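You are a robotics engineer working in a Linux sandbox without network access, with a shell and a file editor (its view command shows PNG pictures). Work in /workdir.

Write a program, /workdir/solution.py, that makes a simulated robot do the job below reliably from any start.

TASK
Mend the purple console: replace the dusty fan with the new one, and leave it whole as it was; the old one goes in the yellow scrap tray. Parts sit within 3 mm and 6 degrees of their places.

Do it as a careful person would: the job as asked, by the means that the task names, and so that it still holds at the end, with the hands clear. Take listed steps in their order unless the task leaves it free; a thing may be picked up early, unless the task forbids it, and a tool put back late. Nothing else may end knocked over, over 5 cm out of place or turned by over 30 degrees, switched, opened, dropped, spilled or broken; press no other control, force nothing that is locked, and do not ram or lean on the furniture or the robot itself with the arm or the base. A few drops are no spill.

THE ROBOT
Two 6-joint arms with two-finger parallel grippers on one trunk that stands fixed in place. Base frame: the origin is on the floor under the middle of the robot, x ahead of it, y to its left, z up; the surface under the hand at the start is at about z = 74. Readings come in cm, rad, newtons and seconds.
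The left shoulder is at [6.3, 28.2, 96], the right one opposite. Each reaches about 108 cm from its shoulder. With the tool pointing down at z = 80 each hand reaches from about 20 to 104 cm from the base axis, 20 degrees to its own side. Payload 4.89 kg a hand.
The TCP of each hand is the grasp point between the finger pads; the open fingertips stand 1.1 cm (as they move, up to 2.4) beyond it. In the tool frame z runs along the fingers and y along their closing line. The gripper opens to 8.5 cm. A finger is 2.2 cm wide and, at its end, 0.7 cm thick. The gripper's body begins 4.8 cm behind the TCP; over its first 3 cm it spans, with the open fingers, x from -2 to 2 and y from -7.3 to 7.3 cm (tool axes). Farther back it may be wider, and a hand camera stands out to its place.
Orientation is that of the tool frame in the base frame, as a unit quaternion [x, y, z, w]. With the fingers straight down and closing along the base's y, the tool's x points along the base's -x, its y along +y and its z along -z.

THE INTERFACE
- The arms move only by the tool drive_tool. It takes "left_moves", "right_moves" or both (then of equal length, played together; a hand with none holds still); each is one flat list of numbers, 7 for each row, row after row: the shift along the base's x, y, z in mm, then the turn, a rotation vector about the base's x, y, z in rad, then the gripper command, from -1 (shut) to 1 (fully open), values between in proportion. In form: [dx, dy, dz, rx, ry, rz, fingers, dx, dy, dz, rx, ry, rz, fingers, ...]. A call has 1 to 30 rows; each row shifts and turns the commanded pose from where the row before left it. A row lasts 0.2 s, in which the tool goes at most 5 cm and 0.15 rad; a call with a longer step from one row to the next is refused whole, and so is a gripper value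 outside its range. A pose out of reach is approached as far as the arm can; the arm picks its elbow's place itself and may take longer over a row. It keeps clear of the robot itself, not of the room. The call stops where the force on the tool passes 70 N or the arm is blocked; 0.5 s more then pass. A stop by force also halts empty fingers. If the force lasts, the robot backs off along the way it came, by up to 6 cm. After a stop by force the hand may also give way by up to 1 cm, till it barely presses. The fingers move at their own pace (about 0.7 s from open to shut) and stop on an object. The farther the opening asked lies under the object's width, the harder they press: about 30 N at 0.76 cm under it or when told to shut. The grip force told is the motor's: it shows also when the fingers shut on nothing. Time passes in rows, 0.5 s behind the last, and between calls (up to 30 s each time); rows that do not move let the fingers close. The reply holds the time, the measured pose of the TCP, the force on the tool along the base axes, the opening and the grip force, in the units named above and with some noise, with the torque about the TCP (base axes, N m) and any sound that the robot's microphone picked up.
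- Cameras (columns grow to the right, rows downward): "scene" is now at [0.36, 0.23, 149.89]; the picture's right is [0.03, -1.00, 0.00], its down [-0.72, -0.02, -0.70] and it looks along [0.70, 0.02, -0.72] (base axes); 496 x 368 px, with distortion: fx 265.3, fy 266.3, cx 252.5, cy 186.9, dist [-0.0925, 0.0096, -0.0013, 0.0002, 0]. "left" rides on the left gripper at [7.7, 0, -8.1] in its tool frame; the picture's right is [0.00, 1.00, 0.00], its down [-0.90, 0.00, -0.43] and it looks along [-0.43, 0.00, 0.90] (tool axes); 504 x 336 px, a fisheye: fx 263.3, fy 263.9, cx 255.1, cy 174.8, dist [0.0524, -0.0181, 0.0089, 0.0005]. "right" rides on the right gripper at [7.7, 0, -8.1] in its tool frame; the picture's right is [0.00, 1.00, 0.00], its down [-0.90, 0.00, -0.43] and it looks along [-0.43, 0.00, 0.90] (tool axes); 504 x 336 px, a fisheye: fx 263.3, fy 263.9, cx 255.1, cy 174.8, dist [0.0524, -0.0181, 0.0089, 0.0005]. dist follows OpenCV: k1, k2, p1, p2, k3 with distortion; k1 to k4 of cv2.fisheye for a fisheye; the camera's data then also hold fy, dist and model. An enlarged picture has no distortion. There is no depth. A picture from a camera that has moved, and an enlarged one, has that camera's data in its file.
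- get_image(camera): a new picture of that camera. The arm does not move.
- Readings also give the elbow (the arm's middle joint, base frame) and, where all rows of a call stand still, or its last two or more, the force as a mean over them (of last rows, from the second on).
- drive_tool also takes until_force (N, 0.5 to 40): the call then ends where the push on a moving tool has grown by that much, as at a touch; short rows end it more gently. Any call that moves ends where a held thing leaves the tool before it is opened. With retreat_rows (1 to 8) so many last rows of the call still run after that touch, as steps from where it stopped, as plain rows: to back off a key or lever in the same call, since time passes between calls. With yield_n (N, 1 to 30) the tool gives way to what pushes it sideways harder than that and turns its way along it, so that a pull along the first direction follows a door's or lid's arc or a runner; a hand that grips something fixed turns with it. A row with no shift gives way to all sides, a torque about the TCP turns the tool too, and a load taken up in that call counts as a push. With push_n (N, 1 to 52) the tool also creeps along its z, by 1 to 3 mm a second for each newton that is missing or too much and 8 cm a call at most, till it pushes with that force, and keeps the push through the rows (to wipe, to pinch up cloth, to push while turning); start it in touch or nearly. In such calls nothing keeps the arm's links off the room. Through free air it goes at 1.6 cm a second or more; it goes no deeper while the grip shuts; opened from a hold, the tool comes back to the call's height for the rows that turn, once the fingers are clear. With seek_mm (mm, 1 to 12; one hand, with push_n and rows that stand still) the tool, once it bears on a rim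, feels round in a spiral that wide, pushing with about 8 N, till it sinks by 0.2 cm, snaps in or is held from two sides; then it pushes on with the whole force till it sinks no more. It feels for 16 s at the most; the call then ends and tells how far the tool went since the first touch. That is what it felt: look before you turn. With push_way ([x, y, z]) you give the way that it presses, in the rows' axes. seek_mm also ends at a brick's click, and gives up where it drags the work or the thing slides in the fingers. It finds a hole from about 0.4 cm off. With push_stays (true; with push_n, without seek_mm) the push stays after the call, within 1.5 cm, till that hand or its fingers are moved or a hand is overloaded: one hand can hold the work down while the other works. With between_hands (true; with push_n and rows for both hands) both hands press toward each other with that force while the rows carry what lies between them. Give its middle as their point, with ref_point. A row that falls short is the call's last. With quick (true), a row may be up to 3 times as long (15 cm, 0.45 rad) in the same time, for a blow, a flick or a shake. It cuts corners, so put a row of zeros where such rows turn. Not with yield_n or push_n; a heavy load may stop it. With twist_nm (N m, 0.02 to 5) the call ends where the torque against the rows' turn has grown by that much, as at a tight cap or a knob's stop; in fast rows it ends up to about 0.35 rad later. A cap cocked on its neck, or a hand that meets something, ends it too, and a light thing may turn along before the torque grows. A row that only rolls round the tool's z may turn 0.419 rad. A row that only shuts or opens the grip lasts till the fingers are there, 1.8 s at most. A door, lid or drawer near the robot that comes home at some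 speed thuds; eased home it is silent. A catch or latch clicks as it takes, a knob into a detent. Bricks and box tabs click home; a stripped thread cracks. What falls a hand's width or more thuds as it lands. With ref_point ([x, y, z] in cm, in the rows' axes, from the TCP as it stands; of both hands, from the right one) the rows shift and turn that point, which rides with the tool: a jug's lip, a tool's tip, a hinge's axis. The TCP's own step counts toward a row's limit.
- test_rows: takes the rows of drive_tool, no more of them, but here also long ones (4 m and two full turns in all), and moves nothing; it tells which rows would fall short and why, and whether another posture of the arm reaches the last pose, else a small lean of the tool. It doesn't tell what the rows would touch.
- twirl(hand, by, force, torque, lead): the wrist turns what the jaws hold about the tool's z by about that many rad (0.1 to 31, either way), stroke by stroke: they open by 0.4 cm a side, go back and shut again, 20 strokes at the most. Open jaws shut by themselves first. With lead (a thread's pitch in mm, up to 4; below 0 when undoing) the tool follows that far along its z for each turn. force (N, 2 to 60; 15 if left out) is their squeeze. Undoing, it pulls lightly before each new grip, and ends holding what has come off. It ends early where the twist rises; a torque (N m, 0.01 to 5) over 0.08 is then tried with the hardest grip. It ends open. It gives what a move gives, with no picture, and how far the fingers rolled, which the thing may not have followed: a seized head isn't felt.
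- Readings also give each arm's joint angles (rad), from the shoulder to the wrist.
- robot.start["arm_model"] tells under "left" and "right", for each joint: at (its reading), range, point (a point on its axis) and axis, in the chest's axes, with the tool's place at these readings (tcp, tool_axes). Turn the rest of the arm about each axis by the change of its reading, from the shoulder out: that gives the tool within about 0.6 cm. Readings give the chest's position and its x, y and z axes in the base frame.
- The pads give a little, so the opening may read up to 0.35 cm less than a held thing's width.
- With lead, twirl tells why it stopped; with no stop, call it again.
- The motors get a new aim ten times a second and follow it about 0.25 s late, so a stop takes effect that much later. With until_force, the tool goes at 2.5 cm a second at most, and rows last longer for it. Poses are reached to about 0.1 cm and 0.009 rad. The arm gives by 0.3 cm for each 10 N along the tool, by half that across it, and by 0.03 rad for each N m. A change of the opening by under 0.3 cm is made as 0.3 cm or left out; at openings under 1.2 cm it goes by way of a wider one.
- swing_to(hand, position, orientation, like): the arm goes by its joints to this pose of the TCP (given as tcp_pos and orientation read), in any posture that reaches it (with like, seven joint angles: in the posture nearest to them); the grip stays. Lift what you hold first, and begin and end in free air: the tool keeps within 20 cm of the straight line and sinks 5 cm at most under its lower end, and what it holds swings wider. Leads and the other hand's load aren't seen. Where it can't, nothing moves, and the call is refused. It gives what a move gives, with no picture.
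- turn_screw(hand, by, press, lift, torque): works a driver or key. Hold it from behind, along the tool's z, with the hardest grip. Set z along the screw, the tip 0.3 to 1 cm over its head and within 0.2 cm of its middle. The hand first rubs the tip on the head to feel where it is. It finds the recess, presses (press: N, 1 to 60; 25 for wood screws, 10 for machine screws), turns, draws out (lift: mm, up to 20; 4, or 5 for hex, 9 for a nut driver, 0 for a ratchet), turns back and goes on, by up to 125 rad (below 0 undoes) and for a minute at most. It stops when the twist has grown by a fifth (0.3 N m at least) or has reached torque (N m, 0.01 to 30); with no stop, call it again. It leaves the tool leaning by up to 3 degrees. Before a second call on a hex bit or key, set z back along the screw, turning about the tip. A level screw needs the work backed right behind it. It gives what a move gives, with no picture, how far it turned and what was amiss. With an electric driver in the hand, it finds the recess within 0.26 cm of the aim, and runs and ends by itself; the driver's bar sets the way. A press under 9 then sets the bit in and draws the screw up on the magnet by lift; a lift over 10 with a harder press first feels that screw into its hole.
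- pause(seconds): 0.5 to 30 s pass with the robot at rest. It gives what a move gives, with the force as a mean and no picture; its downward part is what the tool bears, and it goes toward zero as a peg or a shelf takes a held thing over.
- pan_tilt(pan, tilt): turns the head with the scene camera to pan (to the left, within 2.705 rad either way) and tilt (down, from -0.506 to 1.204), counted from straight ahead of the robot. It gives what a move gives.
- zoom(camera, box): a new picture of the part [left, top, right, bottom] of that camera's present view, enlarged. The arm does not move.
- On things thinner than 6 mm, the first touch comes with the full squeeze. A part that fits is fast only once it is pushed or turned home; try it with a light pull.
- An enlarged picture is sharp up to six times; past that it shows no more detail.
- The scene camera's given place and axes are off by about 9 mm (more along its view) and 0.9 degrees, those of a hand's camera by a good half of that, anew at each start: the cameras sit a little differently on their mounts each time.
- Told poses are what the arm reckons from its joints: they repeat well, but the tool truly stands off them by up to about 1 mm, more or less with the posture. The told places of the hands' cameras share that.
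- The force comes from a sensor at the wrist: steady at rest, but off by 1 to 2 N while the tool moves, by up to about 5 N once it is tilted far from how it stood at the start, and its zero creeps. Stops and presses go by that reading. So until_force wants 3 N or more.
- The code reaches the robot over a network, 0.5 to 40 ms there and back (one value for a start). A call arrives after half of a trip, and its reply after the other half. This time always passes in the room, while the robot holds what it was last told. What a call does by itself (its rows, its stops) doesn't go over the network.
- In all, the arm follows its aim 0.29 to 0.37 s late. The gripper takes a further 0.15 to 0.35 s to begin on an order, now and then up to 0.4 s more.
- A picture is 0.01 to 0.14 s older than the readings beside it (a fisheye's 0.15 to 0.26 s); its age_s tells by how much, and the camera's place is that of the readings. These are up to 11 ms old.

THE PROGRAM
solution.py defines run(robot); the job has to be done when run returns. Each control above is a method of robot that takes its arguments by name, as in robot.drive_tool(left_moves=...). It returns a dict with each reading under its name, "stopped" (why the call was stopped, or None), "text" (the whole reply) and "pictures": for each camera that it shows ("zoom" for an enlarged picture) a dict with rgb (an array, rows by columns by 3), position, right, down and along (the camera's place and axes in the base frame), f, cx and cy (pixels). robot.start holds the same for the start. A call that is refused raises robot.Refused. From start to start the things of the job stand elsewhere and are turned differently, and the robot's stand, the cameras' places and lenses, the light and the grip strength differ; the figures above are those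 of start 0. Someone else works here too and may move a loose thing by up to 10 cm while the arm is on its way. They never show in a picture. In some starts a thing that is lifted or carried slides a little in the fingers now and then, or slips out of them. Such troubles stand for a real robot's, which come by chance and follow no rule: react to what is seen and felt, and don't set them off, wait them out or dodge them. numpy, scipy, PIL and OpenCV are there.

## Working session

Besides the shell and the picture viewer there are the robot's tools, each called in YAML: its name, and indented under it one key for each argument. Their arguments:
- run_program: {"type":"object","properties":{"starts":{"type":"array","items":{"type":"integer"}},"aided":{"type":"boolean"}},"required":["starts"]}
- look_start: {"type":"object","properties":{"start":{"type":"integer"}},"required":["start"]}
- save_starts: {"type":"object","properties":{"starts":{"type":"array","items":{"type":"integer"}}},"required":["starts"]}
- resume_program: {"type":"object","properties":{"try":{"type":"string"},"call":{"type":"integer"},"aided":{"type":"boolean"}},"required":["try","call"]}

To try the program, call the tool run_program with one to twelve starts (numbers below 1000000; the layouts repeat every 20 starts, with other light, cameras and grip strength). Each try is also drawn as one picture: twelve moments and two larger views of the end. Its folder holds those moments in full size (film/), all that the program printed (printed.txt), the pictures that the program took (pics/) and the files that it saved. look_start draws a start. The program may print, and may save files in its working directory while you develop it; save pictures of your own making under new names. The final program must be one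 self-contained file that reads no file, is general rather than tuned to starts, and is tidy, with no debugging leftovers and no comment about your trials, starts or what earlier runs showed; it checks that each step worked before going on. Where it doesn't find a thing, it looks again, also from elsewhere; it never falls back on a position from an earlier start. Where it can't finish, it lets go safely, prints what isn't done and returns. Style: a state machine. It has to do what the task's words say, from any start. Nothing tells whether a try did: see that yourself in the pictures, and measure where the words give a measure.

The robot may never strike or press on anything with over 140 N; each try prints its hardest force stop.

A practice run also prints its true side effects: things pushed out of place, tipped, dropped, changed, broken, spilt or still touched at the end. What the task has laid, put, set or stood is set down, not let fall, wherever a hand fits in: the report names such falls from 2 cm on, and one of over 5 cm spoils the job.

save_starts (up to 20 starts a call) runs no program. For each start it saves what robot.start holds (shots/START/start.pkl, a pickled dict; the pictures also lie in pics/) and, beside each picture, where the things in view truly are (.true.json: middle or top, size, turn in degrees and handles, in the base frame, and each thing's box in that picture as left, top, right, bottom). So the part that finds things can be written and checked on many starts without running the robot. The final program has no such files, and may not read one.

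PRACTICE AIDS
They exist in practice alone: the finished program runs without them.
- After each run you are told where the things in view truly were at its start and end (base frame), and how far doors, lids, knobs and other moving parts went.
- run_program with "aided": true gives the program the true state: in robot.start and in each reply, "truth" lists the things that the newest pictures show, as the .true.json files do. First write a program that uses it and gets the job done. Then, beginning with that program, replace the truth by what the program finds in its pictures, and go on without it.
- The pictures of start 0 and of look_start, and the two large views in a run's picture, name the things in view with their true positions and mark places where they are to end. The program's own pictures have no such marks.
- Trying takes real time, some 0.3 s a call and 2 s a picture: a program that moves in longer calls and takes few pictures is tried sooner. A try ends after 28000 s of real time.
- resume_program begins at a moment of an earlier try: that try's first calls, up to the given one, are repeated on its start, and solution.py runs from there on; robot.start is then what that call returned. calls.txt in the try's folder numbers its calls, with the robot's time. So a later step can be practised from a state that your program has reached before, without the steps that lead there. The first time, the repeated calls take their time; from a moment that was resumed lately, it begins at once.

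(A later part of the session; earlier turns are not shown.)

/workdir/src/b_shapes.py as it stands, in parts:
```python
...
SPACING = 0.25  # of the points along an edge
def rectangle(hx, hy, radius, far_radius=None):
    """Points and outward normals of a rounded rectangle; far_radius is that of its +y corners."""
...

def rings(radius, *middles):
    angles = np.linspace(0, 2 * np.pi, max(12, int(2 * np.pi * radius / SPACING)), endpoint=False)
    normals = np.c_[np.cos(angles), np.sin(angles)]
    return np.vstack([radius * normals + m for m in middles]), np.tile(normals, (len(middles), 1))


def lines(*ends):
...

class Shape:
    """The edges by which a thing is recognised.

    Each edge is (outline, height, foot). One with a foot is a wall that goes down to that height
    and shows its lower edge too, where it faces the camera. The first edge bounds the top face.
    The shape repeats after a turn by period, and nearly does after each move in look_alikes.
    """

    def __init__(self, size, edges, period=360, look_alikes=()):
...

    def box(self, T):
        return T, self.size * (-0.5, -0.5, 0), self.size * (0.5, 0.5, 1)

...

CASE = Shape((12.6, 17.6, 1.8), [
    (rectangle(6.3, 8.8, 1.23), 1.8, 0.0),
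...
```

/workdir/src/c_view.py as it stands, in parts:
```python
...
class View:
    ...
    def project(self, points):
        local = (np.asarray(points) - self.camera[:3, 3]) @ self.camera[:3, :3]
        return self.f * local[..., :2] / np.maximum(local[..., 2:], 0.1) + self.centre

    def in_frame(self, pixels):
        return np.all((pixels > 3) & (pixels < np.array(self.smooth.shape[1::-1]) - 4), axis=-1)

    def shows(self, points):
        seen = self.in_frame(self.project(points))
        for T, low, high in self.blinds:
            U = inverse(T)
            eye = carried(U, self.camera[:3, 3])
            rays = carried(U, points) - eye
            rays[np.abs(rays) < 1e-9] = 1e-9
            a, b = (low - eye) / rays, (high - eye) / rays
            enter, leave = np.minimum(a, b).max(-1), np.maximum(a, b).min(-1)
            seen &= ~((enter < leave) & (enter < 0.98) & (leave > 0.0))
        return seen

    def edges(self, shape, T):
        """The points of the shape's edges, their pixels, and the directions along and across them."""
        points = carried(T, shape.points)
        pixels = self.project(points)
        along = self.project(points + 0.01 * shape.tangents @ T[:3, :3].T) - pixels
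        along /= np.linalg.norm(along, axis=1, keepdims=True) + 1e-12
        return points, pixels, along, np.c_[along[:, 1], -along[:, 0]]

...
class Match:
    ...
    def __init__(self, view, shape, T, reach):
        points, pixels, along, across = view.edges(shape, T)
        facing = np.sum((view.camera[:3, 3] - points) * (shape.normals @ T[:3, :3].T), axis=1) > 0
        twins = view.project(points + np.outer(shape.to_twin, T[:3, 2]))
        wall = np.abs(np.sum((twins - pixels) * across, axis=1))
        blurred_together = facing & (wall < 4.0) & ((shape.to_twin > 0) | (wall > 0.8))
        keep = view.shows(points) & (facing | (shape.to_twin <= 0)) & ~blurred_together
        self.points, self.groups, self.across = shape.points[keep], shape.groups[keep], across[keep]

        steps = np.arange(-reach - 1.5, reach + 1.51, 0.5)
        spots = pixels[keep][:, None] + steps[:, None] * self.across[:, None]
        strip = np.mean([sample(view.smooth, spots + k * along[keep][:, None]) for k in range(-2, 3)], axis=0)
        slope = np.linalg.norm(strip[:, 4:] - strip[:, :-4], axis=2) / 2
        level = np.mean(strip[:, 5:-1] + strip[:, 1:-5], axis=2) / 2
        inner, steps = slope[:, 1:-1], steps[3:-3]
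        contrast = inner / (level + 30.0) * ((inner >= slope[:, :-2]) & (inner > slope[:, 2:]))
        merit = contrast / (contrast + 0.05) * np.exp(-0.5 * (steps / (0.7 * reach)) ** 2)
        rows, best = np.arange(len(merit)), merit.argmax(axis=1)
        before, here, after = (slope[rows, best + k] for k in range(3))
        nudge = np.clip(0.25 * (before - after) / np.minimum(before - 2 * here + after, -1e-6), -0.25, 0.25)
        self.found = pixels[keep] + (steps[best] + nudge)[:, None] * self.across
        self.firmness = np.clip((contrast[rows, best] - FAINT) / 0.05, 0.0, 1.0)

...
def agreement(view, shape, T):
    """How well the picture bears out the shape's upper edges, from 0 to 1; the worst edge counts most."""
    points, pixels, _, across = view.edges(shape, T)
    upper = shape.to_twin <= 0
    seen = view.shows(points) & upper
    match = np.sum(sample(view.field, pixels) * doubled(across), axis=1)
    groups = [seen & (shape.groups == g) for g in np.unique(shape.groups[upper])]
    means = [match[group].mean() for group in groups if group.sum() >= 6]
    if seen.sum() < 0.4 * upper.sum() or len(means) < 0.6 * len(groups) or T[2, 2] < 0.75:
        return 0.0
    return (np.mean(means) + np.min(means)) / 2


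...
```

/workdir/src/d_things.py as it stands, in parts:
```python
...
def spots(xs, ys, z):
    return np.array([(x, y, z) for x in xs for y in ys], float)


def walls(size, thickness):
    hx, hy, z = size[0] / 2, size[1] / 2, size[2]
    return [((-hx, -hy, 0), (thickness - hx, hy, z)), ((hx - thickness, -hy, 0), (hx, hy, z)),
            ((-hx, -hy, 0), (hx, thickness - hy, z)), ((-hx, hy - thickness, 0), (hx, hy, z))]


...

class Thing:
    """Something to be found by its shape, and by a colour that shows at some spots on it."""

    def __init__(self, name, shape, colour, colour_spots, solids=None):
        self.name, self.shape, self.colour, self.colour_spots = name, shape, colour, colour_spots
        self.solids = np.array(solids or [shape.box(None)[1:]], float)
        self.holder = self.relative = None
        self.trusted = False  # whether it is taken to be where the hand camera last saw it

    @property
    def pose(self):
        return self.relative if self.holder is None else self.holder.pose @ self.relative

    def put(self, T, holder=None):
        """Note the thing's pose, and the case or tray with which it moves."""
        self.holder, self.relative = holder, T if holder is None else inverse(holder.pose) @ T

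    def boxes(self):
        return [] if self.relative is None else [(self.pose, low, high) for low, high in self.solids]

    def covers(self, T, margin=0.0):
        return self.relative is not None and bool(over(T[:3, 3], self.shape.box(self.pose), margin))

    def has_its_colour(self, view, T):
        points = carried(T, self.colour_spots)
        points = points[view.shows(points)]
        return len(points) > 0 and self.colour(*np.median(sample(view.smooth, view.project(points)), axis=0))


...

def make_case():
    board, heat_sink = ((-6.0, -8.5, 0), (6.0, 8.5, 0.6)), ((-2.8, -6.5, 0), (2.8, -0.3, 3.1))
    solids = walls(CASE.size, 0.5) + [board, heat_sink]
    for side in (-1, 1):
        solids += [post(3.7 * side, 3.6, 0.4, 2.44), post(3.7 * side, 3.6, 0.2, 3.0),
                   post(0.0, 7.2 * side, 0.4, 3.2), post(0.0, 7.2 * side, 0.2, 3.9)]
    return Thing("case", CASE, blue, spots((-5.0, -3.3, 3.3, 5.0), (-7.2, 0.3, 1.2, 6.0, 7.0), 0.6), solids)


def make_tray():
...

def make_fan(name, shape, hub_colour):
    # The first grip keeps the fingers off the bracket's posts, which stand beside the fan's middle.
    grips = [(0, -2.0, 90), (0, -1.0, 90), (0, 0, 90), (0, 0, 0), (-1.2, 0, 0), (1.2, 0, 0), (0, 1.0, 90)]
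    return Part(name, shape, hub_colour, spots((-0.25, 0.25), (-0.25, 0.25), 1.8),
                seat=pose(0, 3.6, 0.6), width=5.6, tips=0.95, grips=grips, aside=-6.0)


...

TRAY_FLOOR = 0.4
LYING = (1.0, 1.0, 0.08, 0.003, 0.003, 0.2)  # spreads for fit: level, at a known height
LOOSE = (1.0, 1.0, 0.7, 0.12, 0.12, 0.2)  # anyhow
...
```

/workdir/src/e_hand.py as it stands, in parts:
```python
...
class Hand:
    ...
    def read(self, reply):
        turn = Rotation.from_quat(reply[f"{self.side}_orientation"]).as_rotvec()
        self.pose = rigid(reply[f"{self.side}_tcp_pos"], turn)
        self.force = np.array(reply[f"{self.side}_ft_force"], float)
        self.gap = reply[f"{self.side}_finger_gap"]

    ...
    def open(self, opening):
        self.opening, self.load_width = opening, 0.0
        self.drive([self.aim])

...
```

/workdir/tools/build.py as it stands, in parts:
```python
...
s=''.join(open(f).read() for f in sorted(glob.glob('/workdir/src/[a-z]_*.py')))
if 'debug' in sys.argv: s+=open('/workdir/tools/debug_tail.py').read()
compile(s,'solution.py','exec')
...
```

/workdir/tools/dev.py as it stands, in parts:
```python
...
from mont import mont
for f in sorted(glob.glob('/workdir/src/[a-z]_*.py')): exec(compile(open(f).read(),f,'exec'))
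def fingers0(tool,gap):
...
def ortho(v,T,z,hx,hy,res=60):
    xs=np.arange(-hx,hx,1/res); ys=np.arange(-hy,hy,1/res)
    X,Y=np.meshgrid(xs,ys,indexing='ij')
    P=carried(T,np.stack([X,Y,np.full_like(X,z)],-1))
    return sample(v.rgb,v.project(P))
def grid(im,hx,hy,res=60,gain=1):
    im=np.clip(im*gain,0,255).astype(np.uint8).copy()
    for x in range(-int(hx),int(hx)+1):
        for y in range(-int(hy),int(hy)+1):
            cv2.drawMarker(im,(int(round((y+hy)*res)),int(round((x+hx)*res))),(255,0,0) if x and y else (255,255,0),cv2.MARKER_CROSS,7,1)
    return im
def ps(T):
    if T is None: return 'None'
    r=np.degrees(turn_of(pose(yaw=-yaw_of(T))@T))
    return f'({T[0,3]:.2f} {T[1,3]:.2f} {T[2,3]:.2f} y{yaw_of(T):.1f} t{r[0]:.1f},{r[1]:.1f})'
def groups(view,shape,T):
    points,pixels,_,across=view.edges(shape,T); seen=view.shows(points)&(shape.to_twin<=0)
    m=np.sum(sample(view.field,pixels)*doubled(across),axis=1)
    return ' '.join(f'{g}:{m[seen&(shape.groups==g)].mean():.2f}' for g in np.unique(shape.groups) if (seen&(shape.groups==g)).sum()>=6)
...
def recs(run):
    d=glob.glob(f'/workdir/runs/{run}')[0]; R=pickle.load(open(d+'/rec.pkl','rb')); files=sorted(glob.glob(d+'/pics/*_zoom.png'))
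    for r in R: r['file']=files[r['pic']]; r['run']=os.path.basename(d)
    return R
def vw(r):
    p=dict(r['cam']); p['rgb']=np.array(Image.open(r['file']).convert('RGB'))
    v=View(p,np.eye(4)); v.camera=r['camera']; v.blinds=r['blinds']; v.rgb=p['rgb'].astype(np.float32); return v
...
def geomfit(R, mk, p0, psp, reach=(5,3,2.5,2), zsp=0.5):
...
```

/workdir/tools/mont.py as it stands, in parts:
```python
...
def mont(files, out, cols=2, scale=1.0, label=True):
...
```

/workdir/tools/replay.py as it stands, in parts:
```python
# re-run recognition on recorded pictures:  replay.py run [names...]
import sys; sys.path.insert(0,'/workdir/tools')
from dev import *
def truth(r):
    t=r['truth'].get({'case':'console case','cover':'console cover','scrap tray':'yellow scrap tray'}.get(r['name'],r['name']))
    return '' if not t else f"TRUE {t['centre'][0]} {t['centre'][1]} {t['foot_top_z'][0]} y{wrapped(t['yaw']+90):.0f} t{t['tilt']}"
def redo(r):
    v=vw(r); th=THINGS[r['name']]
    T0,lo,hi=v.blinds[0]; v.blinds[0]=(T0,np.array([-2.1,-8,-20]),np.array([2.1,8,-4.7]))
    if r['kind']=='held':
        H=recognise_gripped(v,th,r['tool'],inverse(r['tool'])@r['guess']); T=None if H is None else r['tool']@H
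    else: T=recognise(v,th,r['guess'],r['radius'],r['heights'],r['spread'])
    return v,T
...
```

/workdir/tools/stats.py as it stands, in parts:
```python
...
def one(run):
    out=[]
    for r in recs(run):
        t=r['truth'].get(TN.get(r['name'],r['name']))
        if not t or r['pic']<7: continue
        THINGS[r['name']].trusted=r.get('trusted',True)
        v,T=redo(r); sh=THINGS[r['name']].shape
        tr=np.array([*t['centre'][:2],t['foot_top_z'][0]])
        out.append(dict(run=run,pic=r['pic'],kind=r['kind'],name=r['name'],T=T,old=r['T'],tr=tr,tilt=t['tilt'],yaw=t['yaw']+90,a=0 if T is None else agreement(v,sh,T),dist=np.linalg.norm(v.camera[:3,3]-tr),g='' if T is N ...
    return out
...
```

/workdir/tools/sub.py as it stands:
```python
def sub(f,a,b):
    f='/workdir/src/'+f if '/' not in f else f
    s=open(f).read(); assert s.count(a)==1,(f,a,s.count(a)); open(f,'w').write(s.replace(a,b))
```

View /workdir/view/m.png

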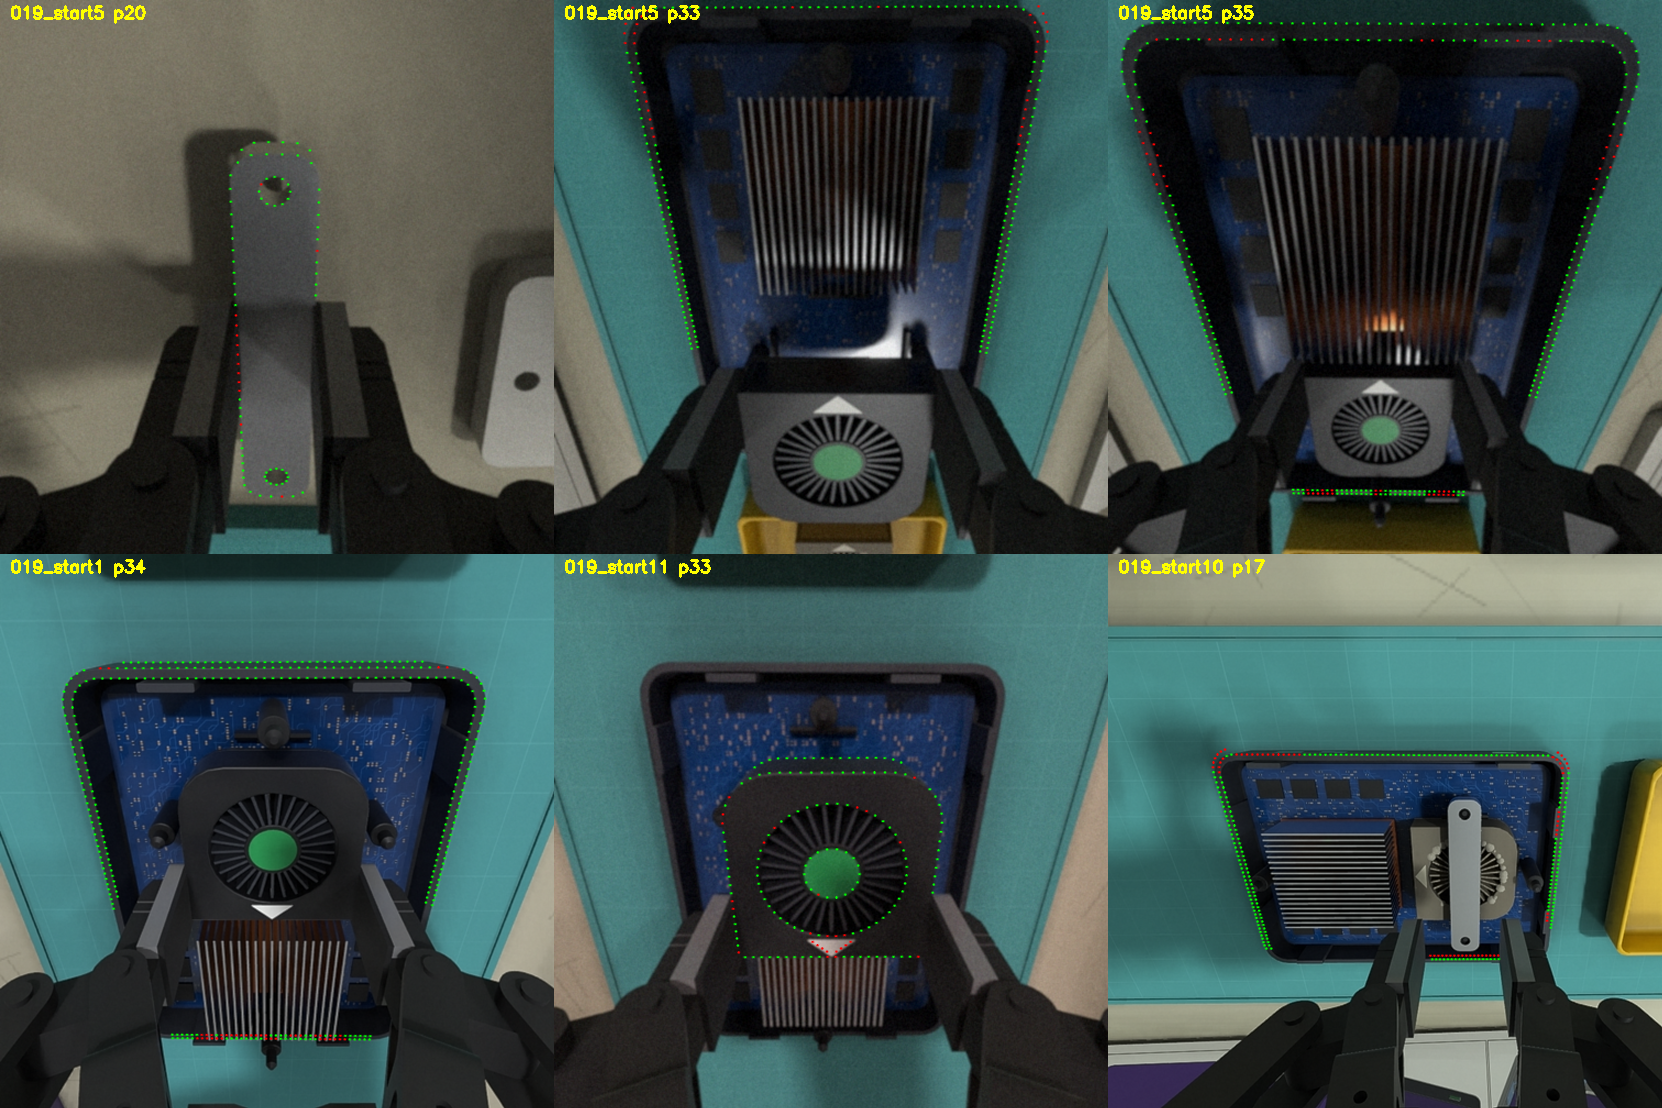

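```bash
cd /workdir && python3 -c "
import sys; sys.path.insert(0,'tools')
from replay import *
ims=[]
for run,p in (('019_start3',23),('019_start10',17),('019_start1',34)):
    r=[r for r in recs(run) if r['name']=='case' and r['pic']>=p][0]; v=vw(r); T=r['T']; print(r['pic'],ps(T),truth(r),ps(v.camera))
    ims.append(grid(ortho(v,T,0.7,6.5,9,45),6.5,9,45,2.0))
mont(ims,'view/m.png',2,label=False)"
```

```text
23 (69.68 -1.92 74.74 y-0.2 t0.2,-0.1) TRUE 69.6 -2.0 74.7 y0 t0 (69.42 -7.91 95.15 y178.2 t154.6,2.2)
17 (79.61 -7.13 74.68 y-0.4 t0.0,0.1) TRUE 79.8 -7.0 74.7 y0 t0 (71.50 -3.31 95.00 y92.5 t154.5,-3.8)
34 (69.67 -6.95 74.70 y0.3 t-0.0,0.0) TRUE 69.7 -7.0 74.7 y0 t0 (69.51 2.92 87.14 y-2.1 t154.1,3.1)
```

View /workdir/view/m.png

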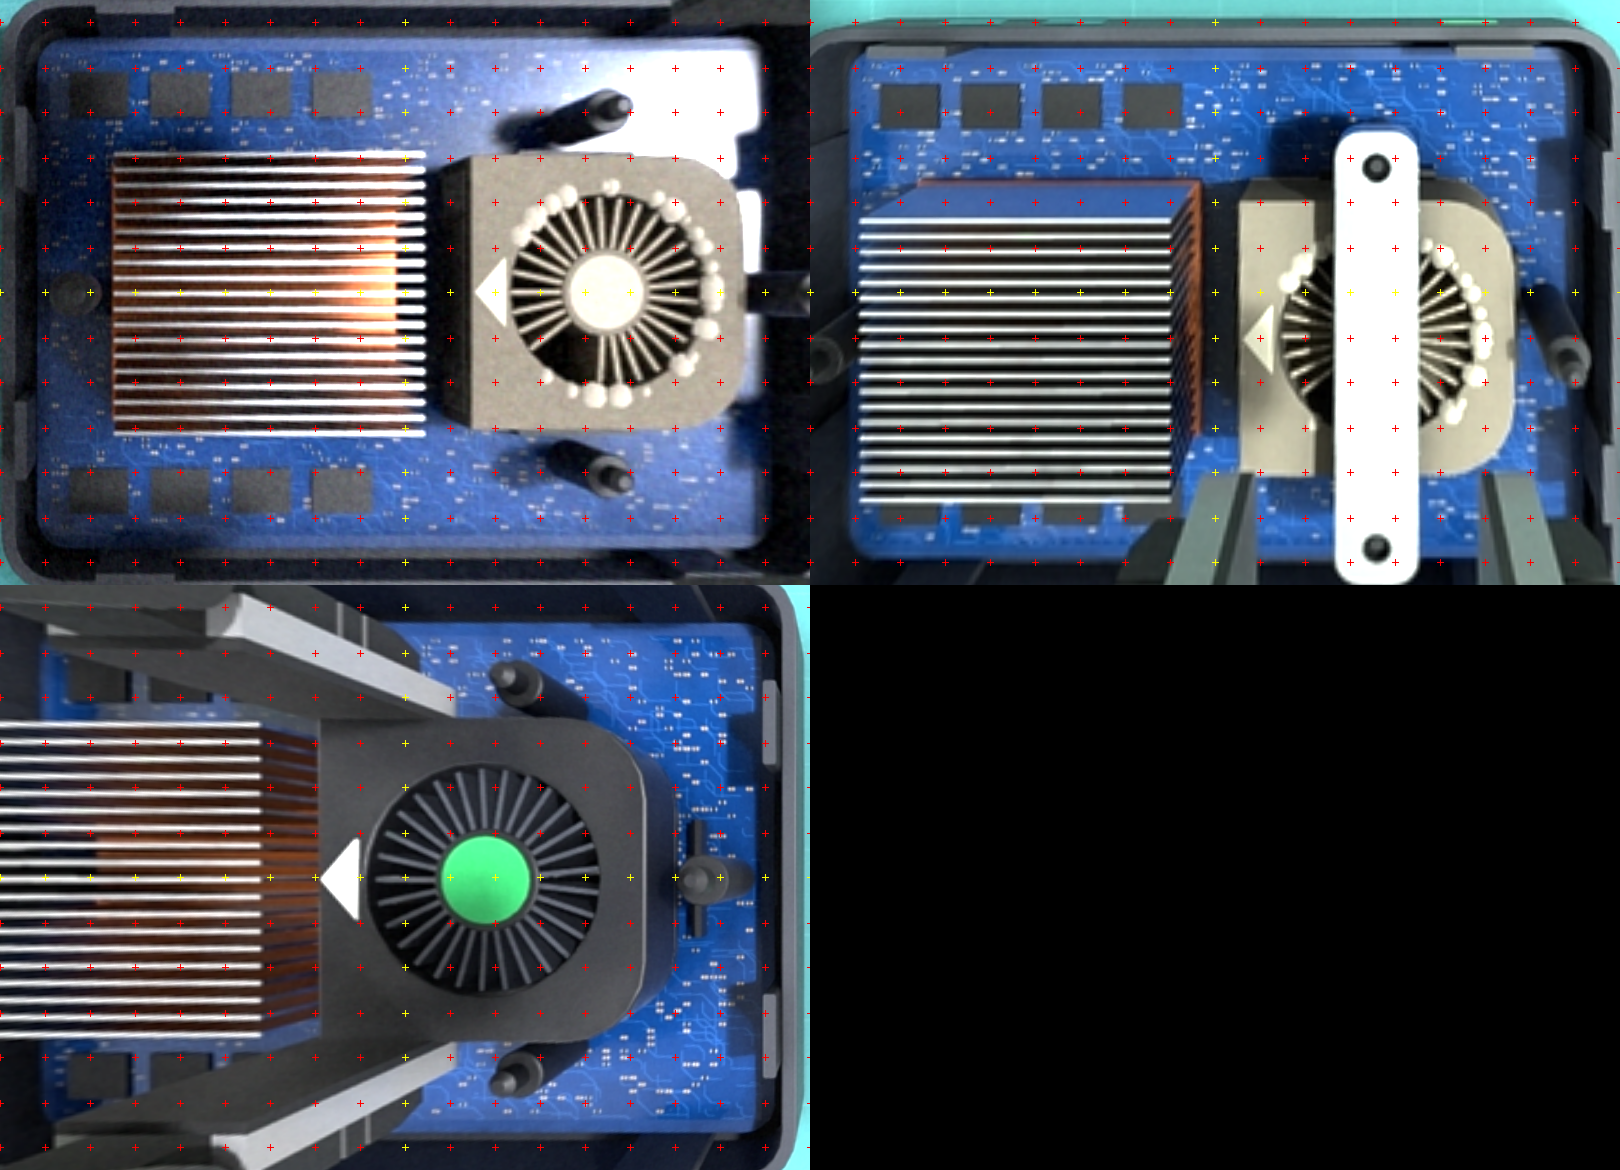

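```bash
cd /workdir && cat > /tmp/e3.py <<'E'
import sys; sys.path.insert(0,'/workdir/tools')
from sub import sub
f='b_shapes.py'
sub(f,'''def rings(radius, *middles):
    angles = np.linspace(0, 2 * np.pi, max(12, int(2 * np.pi * radius / SPACING)), endpoint=False)
    normals = np.c_[np.cos(angles), np.sin(angles)]
    return np.vstack([radius * normals + m for m in middles]), np.tile(normals, (len(middles), 1))
''','''def ring(radius):
    angles = np.linspace(0, 2 * np.pi, max(12, int(2 * np.pi * radius / SPACING)), endpoint=False)
    normals = np.c_[np.cos(angles), np.sin(angles)]
    return radius * normals, normals


def copies(outline, *middles):
    points, normals = outline
    return np.vstack([points + middle for middle in middles]), np.tile(normals, (len(middles), 1))
''')
s=open('/workdir/src/'+f).read()
a=s.index('class Shape:'); b=s.index('    def box(self, T):')
s=s[:a]+'''def basin(hx, hy, height, wall, floor):
    """The solids of an open box."""
    return [((-hx, -hy, 0), (wall - hx, hy, height)), ((hx - wall, -hy, 0), (hx, hy, height)),
            ((-hx, -hy, 0), (hx, wall - hy, height)), ((-hx, hy - wall, 0), (hx, hy, height)),
            ((wall - hx, wall - hy, 0), (hx - wall, hy - wall, floor))]


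def posts(radius, height, *middles):
    return [((x - radius, y - radius, 0), (x + radius, y + radius, height)) for x, y in middles]


class Shape:
    """The edges by which a thing is recognised, and the room that it takes.

    Each edge is (outline, height, foot). One with a foot is a wall that goes down to that height
    and shows its lower edge too, where it faces the camera. The first edge bounds the top face.
    The shape repeats after a turn by period, and nearly does after each move in look_alikes.
    A hollow shape lists its solids as (low corner, high corner); they can hide its own edges.
    """

    def __init__(self, size, edges, period=360, look_alikes=(), solids=()):
        self.size, self.period, self.look_alikes = np.array(size, float), period, look_alikes
        self.solids, self.face = np.array(solids, float), edges[0][1]
        points, normals, twins, groups = [], [], [], []
        for k, ((xy, normal), height, foot) in enumerate(edges):
            for z, twin in [(height, height)] if foot is None else [(height, foot), (foot, height)]:
                points.append(np.c_[xy, np.full(len(xy), z)])
                normals.append(np.c_[normal, np.zeros(len(xy))])
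                twins.append(np.full(len(xy), twin - z))
                groups.append(4 * k + 2 * (twin > z) + (len(xy) > 60) * (np.abs(normal[:, 0]) > 0.707))
        self.points, self.normals = np.vstack(points), np.vstack(normals)
        self.tangents = np.cross([0.0, 0.0, 1.0], self.normals)
        self.to_twin, self.groups = np.concatenate(twins), np.concatenate(groups)
        self.radius = np.linalg.norm(self.size[:2]) / 2

    def solid_boxes(self, T):
        return [(T, low, high) for low, high in self.solids]

'''+s[b:]
a=s.index('CASE = Shape(')
s=s[:a]+'''BRACKET_POSTS, DUCT_POSTS = [(-3.7, 3.6), (3.7, 3.6)], [(0, -7.2), (0, 7.2)]
CHIPS = [(x, y) for x in (-4.4, 4.4) for y in (-6.8, -5.0, -3.2, -1.4)]
HEAT_SINK = ((-2.8, -6.5, 0), (2.8, -0.3, 3.1))
CASE = Shape((12.6, 17.6, 1.8), [
    (rectangle(6.3, 8.8, 1.23), 1.8, 0.0),
    (rectangle(6.025, 8.52, 0.96), 1.8, None),
    (rectangle(5.65, 8.15, 0.5), 0.6, None),
    (copies(rectangle(0.5, 0.65, 0.0), *CHIPS), 0.7, None)],
    look_alikes=[pose(x, y) for x, y in ((-0.28, 0), (0.28, 0), (0, -0.28), (0, 0.28))],
    solids=basin(6.3, 8.8, 1.8, 0.5, 0.6) + [HEAT_SINK]
    + posts(0.4, 2.44, *BRACKET_POSTS) + posts(0.2, 3.0, *BRACKET_POSTS)
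    + posts(0.4, 3.2, *DUCT_POSTS) + posts(0.2, 3.9, *DUCT_POSTS))
COVER = Shape((12.6, 17.6, 3.87), [
    (rectangle(6.3, 8.8, 1.23), 2.75, 0.0),
    (rectangle(2.12, 6.52, 0.88), 3.87, 2.75)], period=180)
DUCT = Shape((5.8, 16.0, 0.9), [
    (rectangle(2.9, 8.0, 0.62), 0.9, 0.0),
    (copies(ring(2.09), (0, 3.6)), 0.9, None),
    (copies(ring(0.28), *DUCT_POSTS), 0.9, None),
    (lines(*[((x, -5.6), (x, -0.4)) for x in (-1.88, -1.72, 1.72, 1.88)]), 0.9, None)],
    look_alikes=[pose(yaw=180)])
BRACKET = Shape((8.8, 1.6, 0.75), [
    (rectangle(4.4, 0.8, 0.53), 0.75, 0.0),
    (copies(ring(0.28), (-3.7, 0), (3.7, 0)), 0.75, None)], period=180)
FAN_EDGES = [
    (rectangle(2.78, 2.78, 0.05, 1.4), 1.8, 0.0),
    (ring(0.75), 1.72, None),
    (lines(((0, -2.7), (0.7, -2.1)), ((-0.7, -2.1), (0, -2.7))), 1.8, None)]
INTAKE = (ring(2.01), 1.8, None)  # on the old fan it is hidden under dust
QUARTER_TURNS = [pose(yaw=yaw) for yaw in (90, 180, 270)]
OLD_FAN = Shape((5.6, 5.6, 1.8), FAN_EDGES, look_alikes=QUARTER_TURNS)
NEW_FAN = Shape((5.6, 5.6, 1.8), FAN_EDGES + [INTAKE], look_alikes=QUARTER_TURNS)
TRAY_FLOOR = 0.4
TRAY = Shape((11.2, 11.2, 2.6), [(rectangle(5.58, 5.58, 0.6), 2.6, 0.0)], period=90,
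             solids=basin(5.6, 5.6, 2.6, 0.4, TRAY_FLOOR))
MAT = Shape((23.0, 52.0, 0.7), [(rectangle(11.5, 26.0, 0.5), 0.7, None)], period=180)
'''
open('/workdir/src/'+f,'w').write(s)
f='d_things.py'
s=open('/workdir/src/'+f).read()
a=s.index('def walls('); b=s.index('class Thing:'); s=s[:a]+s[b:]
a=s.index('def make_case('); b=s.index('def make_fan('); s=s[:a]+'''def make_case():
    return Thing("case", CASE, blue, spots((-5.3, -3.4, 3.4, 5.3), (-7.2, -4.1, 0.3, 1.2, 6.0, 7.0), 0.6))


def make_tray():
    return Thing("scrap tray", TRAY, yellow, spots((-4.5, 0, 4.5), (-4.5, 4.5), 1.5))


'''+s[b:]
open('/workdir/src/'+f,'w').write(s)
sub(f,'''    def __init__(self, name, shape, colour, colour_spots, solids=None):
        self.name, self.shape, self.colour, self.colour_spots = name, shape, colour, colour_spots
        self.solids = np.array(solids or [shape.box(None)[1:]], float)
''','''    def __init__(self, name, shape, colour, colour_spots):
        self.name, self.shape, self.colour, self.colour_spots = name, shape, colour, colour_spots
''')
sub(f,'''        return [] if self.relative is None else [(self.pose, low, high) for low, high in self.solids]
''','''        if self.relative is None:
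            return []
        return self.shape.solid_boxes(self.pose) or [self.shape.box(self.pose)]
''')
sub(f,"TRAY_FLOOR = 0.4\n","")
sub(f,"points = points[view.shows(points)]","points = points[view.shows(points, self.shape.solid_boxes(T))]")
f='c_view.py'
sub(f,'''    def shows(self, points):
        seen = self.in_frame(self.project(points))
        for T, low, high in self.blinds:''','''    def shows(self, points, more_blinds=()):
        seen = self.in_frame(self.project(points))
        for T, low, high in [*self.blinds, *more_blinds]:''')
sub(f,"keep = view.shows(points) & (facing","keep = view.shows(points, shape.solid_boxes(T)) & (facing")
sub(f,"seen = view.shows(points) & upper","seen = view.shows(points, shape.solid_boxes(T)) & upper")
for f in ('/workdir/tools/dev.py','/workdir/tools/debug_tail.py'):
    s=open(f).read().replace("view.shows(points)&","view.shows(points,shape.solid_boxes(T))&").replace("view.shows(points) &","view.shows(points, shape.solid_boxes(T)) &"); open(f,'w').write(s)
E
python3 /tmp/e3.py; cat > /tmp/t.py <<'E'
import sys; sys.path.insert(0,'tools')
from replay import *
R=[]
for run in ('019_start2','019_start3','019_start6','019_start8','019_start12'):
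    rr=[r for r in recs(run) if r['name']=='case' and r['T'] is not None and r['pic']<45][1:7:1]
    for r in rr:
        v,T=redo(r)
        if T is not None: r['T']=T; R.append(r)
print(len(R))
def mk(p):
    b0,b1,br,bz,cx,cy0,cdy,chx,chy,cz=p
    def rect(hx,hy,r,ref):
        P,N=rectangle(*ref); return P+N*0+np.where(np.abs(N)>1e-6,N,0)*(np.array([hx,hy])-ref[:2]),N
    S=Shape((12.6,17.6,1.8),[(rectangle(6.3,8.8,1.23),1.8,0.0),(rectangle(6.025,8.52,0.96),1.8,None),(rect(b0,b1,br,np.array([5.65,8.15,0.5])),bz,None),
      (copies(rect(chx,chy,0,np.array([0.5,0.65,0])),*[(s*cx,cy0+k*cdy) for s in (-1,1) for k in range(4)]),cz,None)],solids=CASE.solids)
    return S
p,Ts,rms=geomfit(R,mk,np.array([5.65,8.15,0.5,0.6,4.4,-6.8,1.8,0.5,0.65,0.7]),np.array([.2,.2,1e-3,.2,.2,.2,.1,.1,.1,.2]),reach=(3,2.5,2),zsp=0.05)
print(p,rms)
E
time python3 /tmp/t.py
```

```text
20
[ 5.697  8.193  0.5    0.61   4.4   -6.812  1.802  0.519  0.669  0.665] 0.2850677438539882
real	0m21.084s
user	0m21.648s
sys	0m0.183s
```

```bash
cd /workdir && cat > /tmp/e4.py <<'E'
import sys; sys.path.insert(0,'/workdir/tools')
from sub import sub
f='b_shapes.py'
sub(f,"(rectangle(5.65, 8.15, 0.5), 0.6, None)","(rectangle(5.7, 8.2, 0.5), 0.6, None)")
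sub(f,"(copies(rectangle(0.5, 0.65, 0.0), *CHIPS), 0.7, None)","(copies(rectangle(0.51, 0.66, 0.0), *CHIPS), 0.67, None)")
E
python3 /tmp/e4.py; sed -i "s/if not t or r\['pic'\]<7: continue/if not t or r['pic']<7 or (os.environ.get('ONLY') and os.environ['ONLY'] not in r['name'] and r['name']!='air duct'): continue/" tools/stats.py; time ONLY=case python3 tools/stats.py 019 2>&1 | grep case | cut -c1-190
```

```text
case free 211 med [ 0.03  0.02 -0.04] p95 [0.09 0.07 0.08] a [0.5  0.56 0.77]
   019_start5 17 free case (64.59 3.08 74.64 y0.1 t-0.0,-0.0) [64.6  3.  74.7] t0 a=0.64 0:0.92 1:0.88 4:0.88 5:0.93 8:0.56 9:0.80 12:0.49 13:0.80
   019_start5 33 free case (64.60 3.19 74.61 y0.2 t0.1,0.0) [64.6  3.1 74.7] t0 a=0.69 0:0.78 1:0.95 4:0.58 5:0.94 8:0.75 9:0.86 12:0.69 13:0.77
   019_start5 34 free case (64.57 3.18 74.64 y0.3 t0.2,-0.0) [64.6  3.1 74.7] t0 a=0.67 0:0.79 1:0.96 4:0.55 5:0.97 8:0.71 9:0.87 12:0.67 13:0.77
   019_start5 35 free case (64.59 3.18 74.63 y0.2 t0.1,-0.0) [64.6  3.1 74.7] t0 a=0.68 0:0.79 1:0.94 4:0.56 5:0.96 8:0.80 9:0.86 12:0.70 13:0.77
   019_start5 43 free case None [64.5  2.9 74.7] t0 a=0.00 
   019_start5 46 free case None [64.5  2.9 74.7] t0 a=0.00 
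   019_start5 47 free case None [64.5  2.9 74.7] t0 a=0.00 
   019_start5 48 free case (64.47 3.01 74.62 y-0.1 t-0.1,-0.0) [64.5  2.9 74.7] t0 a=0.67 0:0.93 1:0.89 4:0.82 5:0.92 8:0.58 9:0.80 12:0.55 13:0.85
   019_start5 57 free case None [64.5  2.9 74.7] t0 a=0.00 
   019_start5 58 free case (64.45 3.00 74.64 y179.9 t-0.1,0.0) [64.5  2.9 74.7] t0 a=0.56 0:0.80 1:0.95 4:0.81 5:0.97 8:0.34 9:0.83
   019_start5 59 free case (64.47 2.98 74.64 y179.8 t-0.1,-0.0) [64.5  2.9 74.7] t0 a=0.66 0:0.83 1:0.96 4:0.73 5:0.98 8:0.52 9:0.83
   019_start5 69 free case None [64.5  2.9 74.7] t0 a=0.00 
   019_start5 70 free case (64.46 2.99 74.64 y179.8 t-0.1,0.0) [64.5  2.9 74.7] t0 a=0.59 0:0.82 1:0.94 4:0.83 5:0.97 8:0.38 9:0.84
   019_start5 71 free case (64.48 2.98 74.63 y179.9 t-0.1,0.0) [64.5  2.9 74.7] t0 a=0.59 0:0.76 1:0.96 4:0.70 5:0.97 8:0.41 9:0.83
   019_start5 74 free case (64.48 2.98 74.59 y-0.1 t0.0,-0.0) [64.5  2.9 74.7] t0 a=0.70 0:0.85 1:0.94 4:0.81 5:0.92 8:0.59 9:0.89 12:0.72 13:0.73
   019_start5 79 free case (64.49 3.00 74.65 y-0.1 t-0.1,-0.0) [64.5  2.9 74.7] t0 a=0.64 0:0.94 1:0.88 4:0.84 5:0.93 8:0.49 9:0.83 12:0.55 13:0.84
   019_start5 83 free case None [64.5  2.9 74.7] t0 a=0.00 
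   019_start5 84 free case (64.48 3.01 74.63 y179.8 t-0.1,0.0) [64.5  2.9 74.7] t0 a=0.52 0:0.79 1:0.95 4:0.73 5:0.97 8:0.28 9:0.84
   019_start5 85 free case (64.46 2.99 74.61 y179.9 t-0.1,-0.0) [64.5  2.9 74.7] t0 a=0.66 0:0.79 1:0.95 4:0.72 5:0.98 8:0.53 9:0.80
   019_start5 90 free case (64.49 3.02 74.62 y-0.1 t-0.1,-0.0) [64.5  2.9 74.7] t0 a=0.68 0:0.94 1:0.87 4:0.82 5:0.93 8:0.56 9:0.79 12:0.60 13:0.85
   019_start5 94 free case (64.30 3.14 74.53 y1.7 t-0.0,0.0) [64.5  2.9 74.7] t0 a=0.55 0:0.72 1:0.82 4:0.41 5:0.78 9:0.70 13:0.71
   019_start9 17 free case (69.56 -1.91 74.70 y-0.0 t0.0,0.0) [69.6 -2.  74.7] t0 a=0.70 0:0.96 1:0.91 4:0.91 5:0.96 8:0.82 9:0.90 12:0.54 13:0.85
   019_start9 46 free case (69.32 -1.72 74.66 y-177.6 t-0.0,-0.1) [69.6 -2.  74.7] t0 a=0.54 0:0.63 1:0.74 4:0.72 5:0.73 8:0.42 9:0.73
   019_start9 47 free case (69.58 -1.89 74.70 y-0.0 t-0.0,-0.0) [69.6 -2.  74.7] t0 a=0.59 0:0.83 1:0.97 4:0.82 5:0.98 8:0.81 9:0.90 12:0.37 13:0.81
   019_start9 57 free case (69.29 -1.87 74.71 y180.0 t-0.0,0.0) [69.6 -2.  74.7] t0 a=0.58 0:0.73 1:0.55 4:0.77 5:0.52 8:0.72 9:0.56
   019_start9 58 free case (69.58 -1.91 74.72 y-0.0 t-0.0,0.0) [69.6 -2.  74.7] t0 a=0.50 0:0.83 1:0.97 4:0.79 5:0.98 8:0.82 9:0.89 12:0.21 13:0.81
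   019_start9 68 free case (69.74 -2.01 74.78 y177.2 t0.0,-0.0) [69.6 -2.  74.7] t0 a=0.53 0:0.43 1:0.61 4:0.54 5:0.85 8:0.59 9:0.70
   019_start9 69 free case None [69.6 -2.  74.7] t0 a=0.00 
   019_start9 77 free case (69.57 -1.88 74.73 y179.9 t0.0,-0.0) [69.6 -2.  74.7] t0 a=0.56 0:0.81 1:0.97 4:0.78 5:0.96 8:0.38 9:0.94 13:0.41
   019_start9 78 free case (69.58 -1.90 74.73 y-0.1 t-0.0,0.0) [69.6 -2.  74.7] t0 a=0.58 0:0.85 1:0.97 4:0.82 5:0.98 8:0.84 9:0.90 12:0.35 13:0.80
   019_start9 88 free case (69.54 -1.89 74.72 y179.8 t0.0,0.0) [69.6 -2.  74.7] t0 a=0.52 0:0.81 1:0.97 4:0.81 5:0.97 8:0.43 9:0.94 13:0.30
   019_start9 89 free case (69.54 -1.87 74.70 y-0.2 t0.0,-0.0) [69.6 -2.  74.7] t0 a=0.59 0:0.84 1:0.97 4:0.81 5:0.98 8:0.70 9:0.90 12:0.39 13:0.83
   019_start9 99 free case (69.51 -1.88 74.71 y-0.1 t-0.0,0.0) [69.6 -2.  74.7] t0 a=0.66 0:0.82 1:0.97 4:0.83 5:0.97 8:0.85 9:0.93 12:0.49 13:0.82
   019_start9 100 free case None [69.6 -2.  74.7] t0 a=0.00 
   019_start8 17 free case (64.88 -11.92 74.68 y-0.2 t-0.0,0.0) [ 64.8 -12.   74.7] t0 a=0.66 0:0.96 1:0.90 4:0.87 5:0.96 8:0.78 9:0.84 12:0.50 13:0.85
   019_start6 39 free case (69.84 2.95 74.83 y0.0 t-0.1,0.0) [69.7  2.9 74.7] t0 a=0.70 0:0.91 1:0.98 4:0.98 5:0.98 8:0.55 9:0.92 12:0.74 13:0.73
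   019_start6 57 free case (69.72 2.70 74.79 y0.2 t0.1,0.0) [69.6  2.7 74.7] t0 a=0.68 0:0.82 1:0.96 4:0.73 5:0.95 8:0.80 9:0.93 12:0.54 13:0.79
   019_start6 58 free case (69.73 2.70 74.82 y0.2 t0.1,0.0) [69.6  2.7 74.7] t0 a=0.64 0:0.86 1:0.97 4:0.80 5:0.95 8:0.58 9:0.90 12:0.48 13:0.81
   019_start6 59 free case (69.74 2.68 74.82 y0.2 t0.1,0.0) [69.6  2.7 74.7] t0 a=0.68 0:0.84 1:0.97 4:0.77 5:0.97 8:0.63 9:0.88 12:0.56 13:0.85
   019_start6 64 free case (69.76 2.67 74.81 y0.2 t-0.0,-0.1) [69.6  2.7 74.7] t0 a=0.67 0:0.90 1:0.95 4:0.84 5:0.95 8:0.67 9:0.91 12:0.52 13:0.77
   019_start1 34 free case (69.67 -6.95 74.70 y0.3 t-0.1,0.1) [69.7 -7.  74.7] t0 a=0.63 0:0.46 1:0.99 4:0.85 5:0.98 8:0.70 9:0.94 12:0.73 13:0.80
   019_start4 17 free case (74.78 -2.16 74.71 y-0.4 t-0.0,0.0) [74.6 -2.1 74.7] t0 a=0.70 0:0.96 1:0.93 4:0.91 5:0.97 8:0.79 9:0.85 12:0.55 13:0.86
   019_start4 47 free case (74.79 -2.19 74.70 y-0.5 t-0.0,-0.0) [74.6 -2.1 74.7] t0 a=0.64 0:0.89 1:0.97 4:0.86 5:0.93 8:0.46 9:0.93 12:0.74 13:0.82
   019_start4 68 free case (75.16 -2.57 74.70 y-3.2 t0.0,-0.0) [75.  -2.5 74.7] t0 a=0.59 0:0.91 1:0.96 4:0.74 5:0.97 8:0.62 9:0.91 12:0.39 13:0.73
   019_start4 70 free case (75.10 -2.60 74.70 y-3.2 t0.1,-0.0) [75.  -2.5 74.7] t0 a=0.57 0:0.91 1:0.96 4:0.81 5:0.97 8:0.65 9:0.92 12:0.36 13:0.68
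   019_start11 17 free case (69.76 -12.10 74.59 y0.1 t-0.0,0.0) [ 69.7 -12.   74.7] t0 a=0.65 0:0.94 1:0.89 4:0.92 5:0.94 8:0.85 9:0.65 12:0.49 13:0.82
   019_start11 51 free case (69.70 -12.21 74.60 y0.1 t-0.0,0.0) [ 69.7 -12.1  74.7] t0 a=0.58 0:0.84 1:0.96 4:0.89 5:0.96 8:0.51 9:0.91 12:0.39 13:0.76
   019_start11 53 free case None [ 69.7 -12.1  74.7] t0 a=0.00 
   019_start11 61 free case None [ 69.7 -12.1  74.7] t0 a=0.00 
   019_start11 62 free case (69.71 -12.23 74.61 y0.1 t-0.0,0.1) [ 69.7 -12.1  74.7] t0 a=0.66 0:0.84 1:0.96 4:0.89 5:0.96 8:0.61 9:0.88 12:0.52 13:0.76
   019_start11 63 free case None [ 69.7 -12.1  74.7] t0 a=0.00 
   019_start11 71 free case None [ 69.7 -12.1  74.7] t0 a=0.00 
   019_start11 72 free case None [ 69.7 -12.1  74.7] t0 a=0.00 
   019_start11 73 free case None [ 69.7 -12.1  74.7] t0 a=0.00 
   019_start11 81 free case (69.69 -12.20 74.59 y-179.9 t0.1,-0.1) [ 69.7 -12.1  74.7] t0 a=0.56 0:0.80 1:0.96 4:0.73 5:0.95 8:0.39 9:0.90 13:0.43
   019_start11 82 free case (69.71 -12.22 74.61 y0.1 t-0.0,0.0) [ 69.7 -12.1  74.7] t0 a=0.52 0:0.87 1:0.96 4:0.74 5:0.97 8:0.55 9:0.86 12:0.29 13:0.76
   019_start11 83 free case None [ 69.7 -12.1  74.7] t0 a=0.00 
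   019_start12 12 free case (69.40 2.92 74.65 y-0.1 t0.1,0.1) [69.6  3.  74.7] t0 a=0.66 0:0.88 1:0.94 4:0.79 5:0.90 8:0.50 9:0.95 12:0.76 13:0.76
   019_start3 51 free case (69.68 -1.95 74.70 y-0.2 t0.1,-0.1) [69.7 -2.  74.7] t0 a=0.70 0:0.80 1:0.96 4:0.79 5:0.90 8:0.82 9:0.92 12:0.58 13:0.82
   019_start3 53 free case (69.68 -1.93 74.71 y-0.2 t0.1,-0.0) [69.7 -2.  74.7] t0 a=0.69 0:0.90 1:0.97 4:0.76 5:0.94 8:0.83 9:0.86 12:0.55 13:0.81
   019_start3 62 free case (69.70 -1.93 74.67 y-0.2 t0.0,-0.1) [69.7 -2.  74.7] t0 a=0.65 0:0.86 1:0.96 4:0.80 5:0.90 8:0.51 9:0.91 12:0.61 13:0.81
   019_start3 64 free case (69.68 -1.92 74.69 y-0.2 t0.1,0.0) [69.7 -2.  74.7] t0 a=0.69 0:0.89 1:0.97 4:0.77 5:0.96 8:0.80 9:0.88 12:0.55 13:0.80
   019_start3 102 free case (70.18 -2.80 74.64 y1.9 t0.0,-0.1) [70.1 -2.9 74.7] t0 a=0.53 0:0.91 1:0.96 4:0.50 5:0.97 8:0.42 9:0.88 12:0.37 13:0.59
   019_start3 111 free case (70.18 -2.84 74.69 y1.9 t0.1,-0.1) [70.2 -2.9 74.7] t0 a=0.50 0:0.88 1:0.97 4:0.83 5:0.89 8:0.54 9:0.91 12:0.25 13:0.82
   019_start3 112 free case (70.16 -2.84 74.69 y1.9 t0.1,0.0) [70.2 -2.9 74.7] t0 a=0.58 0:0.90 1:0.97 4:0.84 5:0.93 8:0.58 9:0.88 12:0.37 13:0.81
   019_start3 122 free case None [70.2 -2.9 74.7] t0 a=0.00 
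   019_start3 123 free case (70.18 -2.83 74.70 y1.9 t0.1,0.0) [70.2 -2.9 74.7] t0 a=0.57 0:0.91 1:0.97 4:0.81 5:0.91 8:0.84 9:0.89 12:0.33 13:0.80
   019_start3 124 free case (70.19 -2.84 74.68 y1.9 t0.1,0.0) [70.2 -2.9 74.7] t0 a=0.69 0:0.90 1:0.97 4:0.85 5:0.95 8:0.83 9:0.88 12:0.55 13:0.81
   019_start3 133 free case None [70.2 -2.9 74.7] t0 a=0.00 
   019_start3 134 free case (70.19 -2.86 74.68 y1.9 t0.1,-0.1) [70.2 -2.9 74.7] t0 a=0.54 0:0.89 1:0.97 4:0.76 5:0.92 8:0.62 9:0.88 12:0.31 13:0.80
   019_start3 135 free case (70.20 -2.84 74.69 y1.9 t0.0,-0.0) [70.2 -2.9 74.7] t0 a=0.68 0:0.91 1:0.97 4:0.83 5:0.94 8:0.67 9:0.88 12:0.54 13:0.81
   019_start3 151 free case (70.87 -3.56 74.64 y4.4 t0.0,-0.1) [70.8 -3.7 74.7] t0 a=0.54 0:0.90 1:0.95 4:0.45 5:0.96 8:0.52 9:0.89 12:0.37 13:0.61
real	4m28.036s
user	7m33.058s
sys	0m0.716s
```

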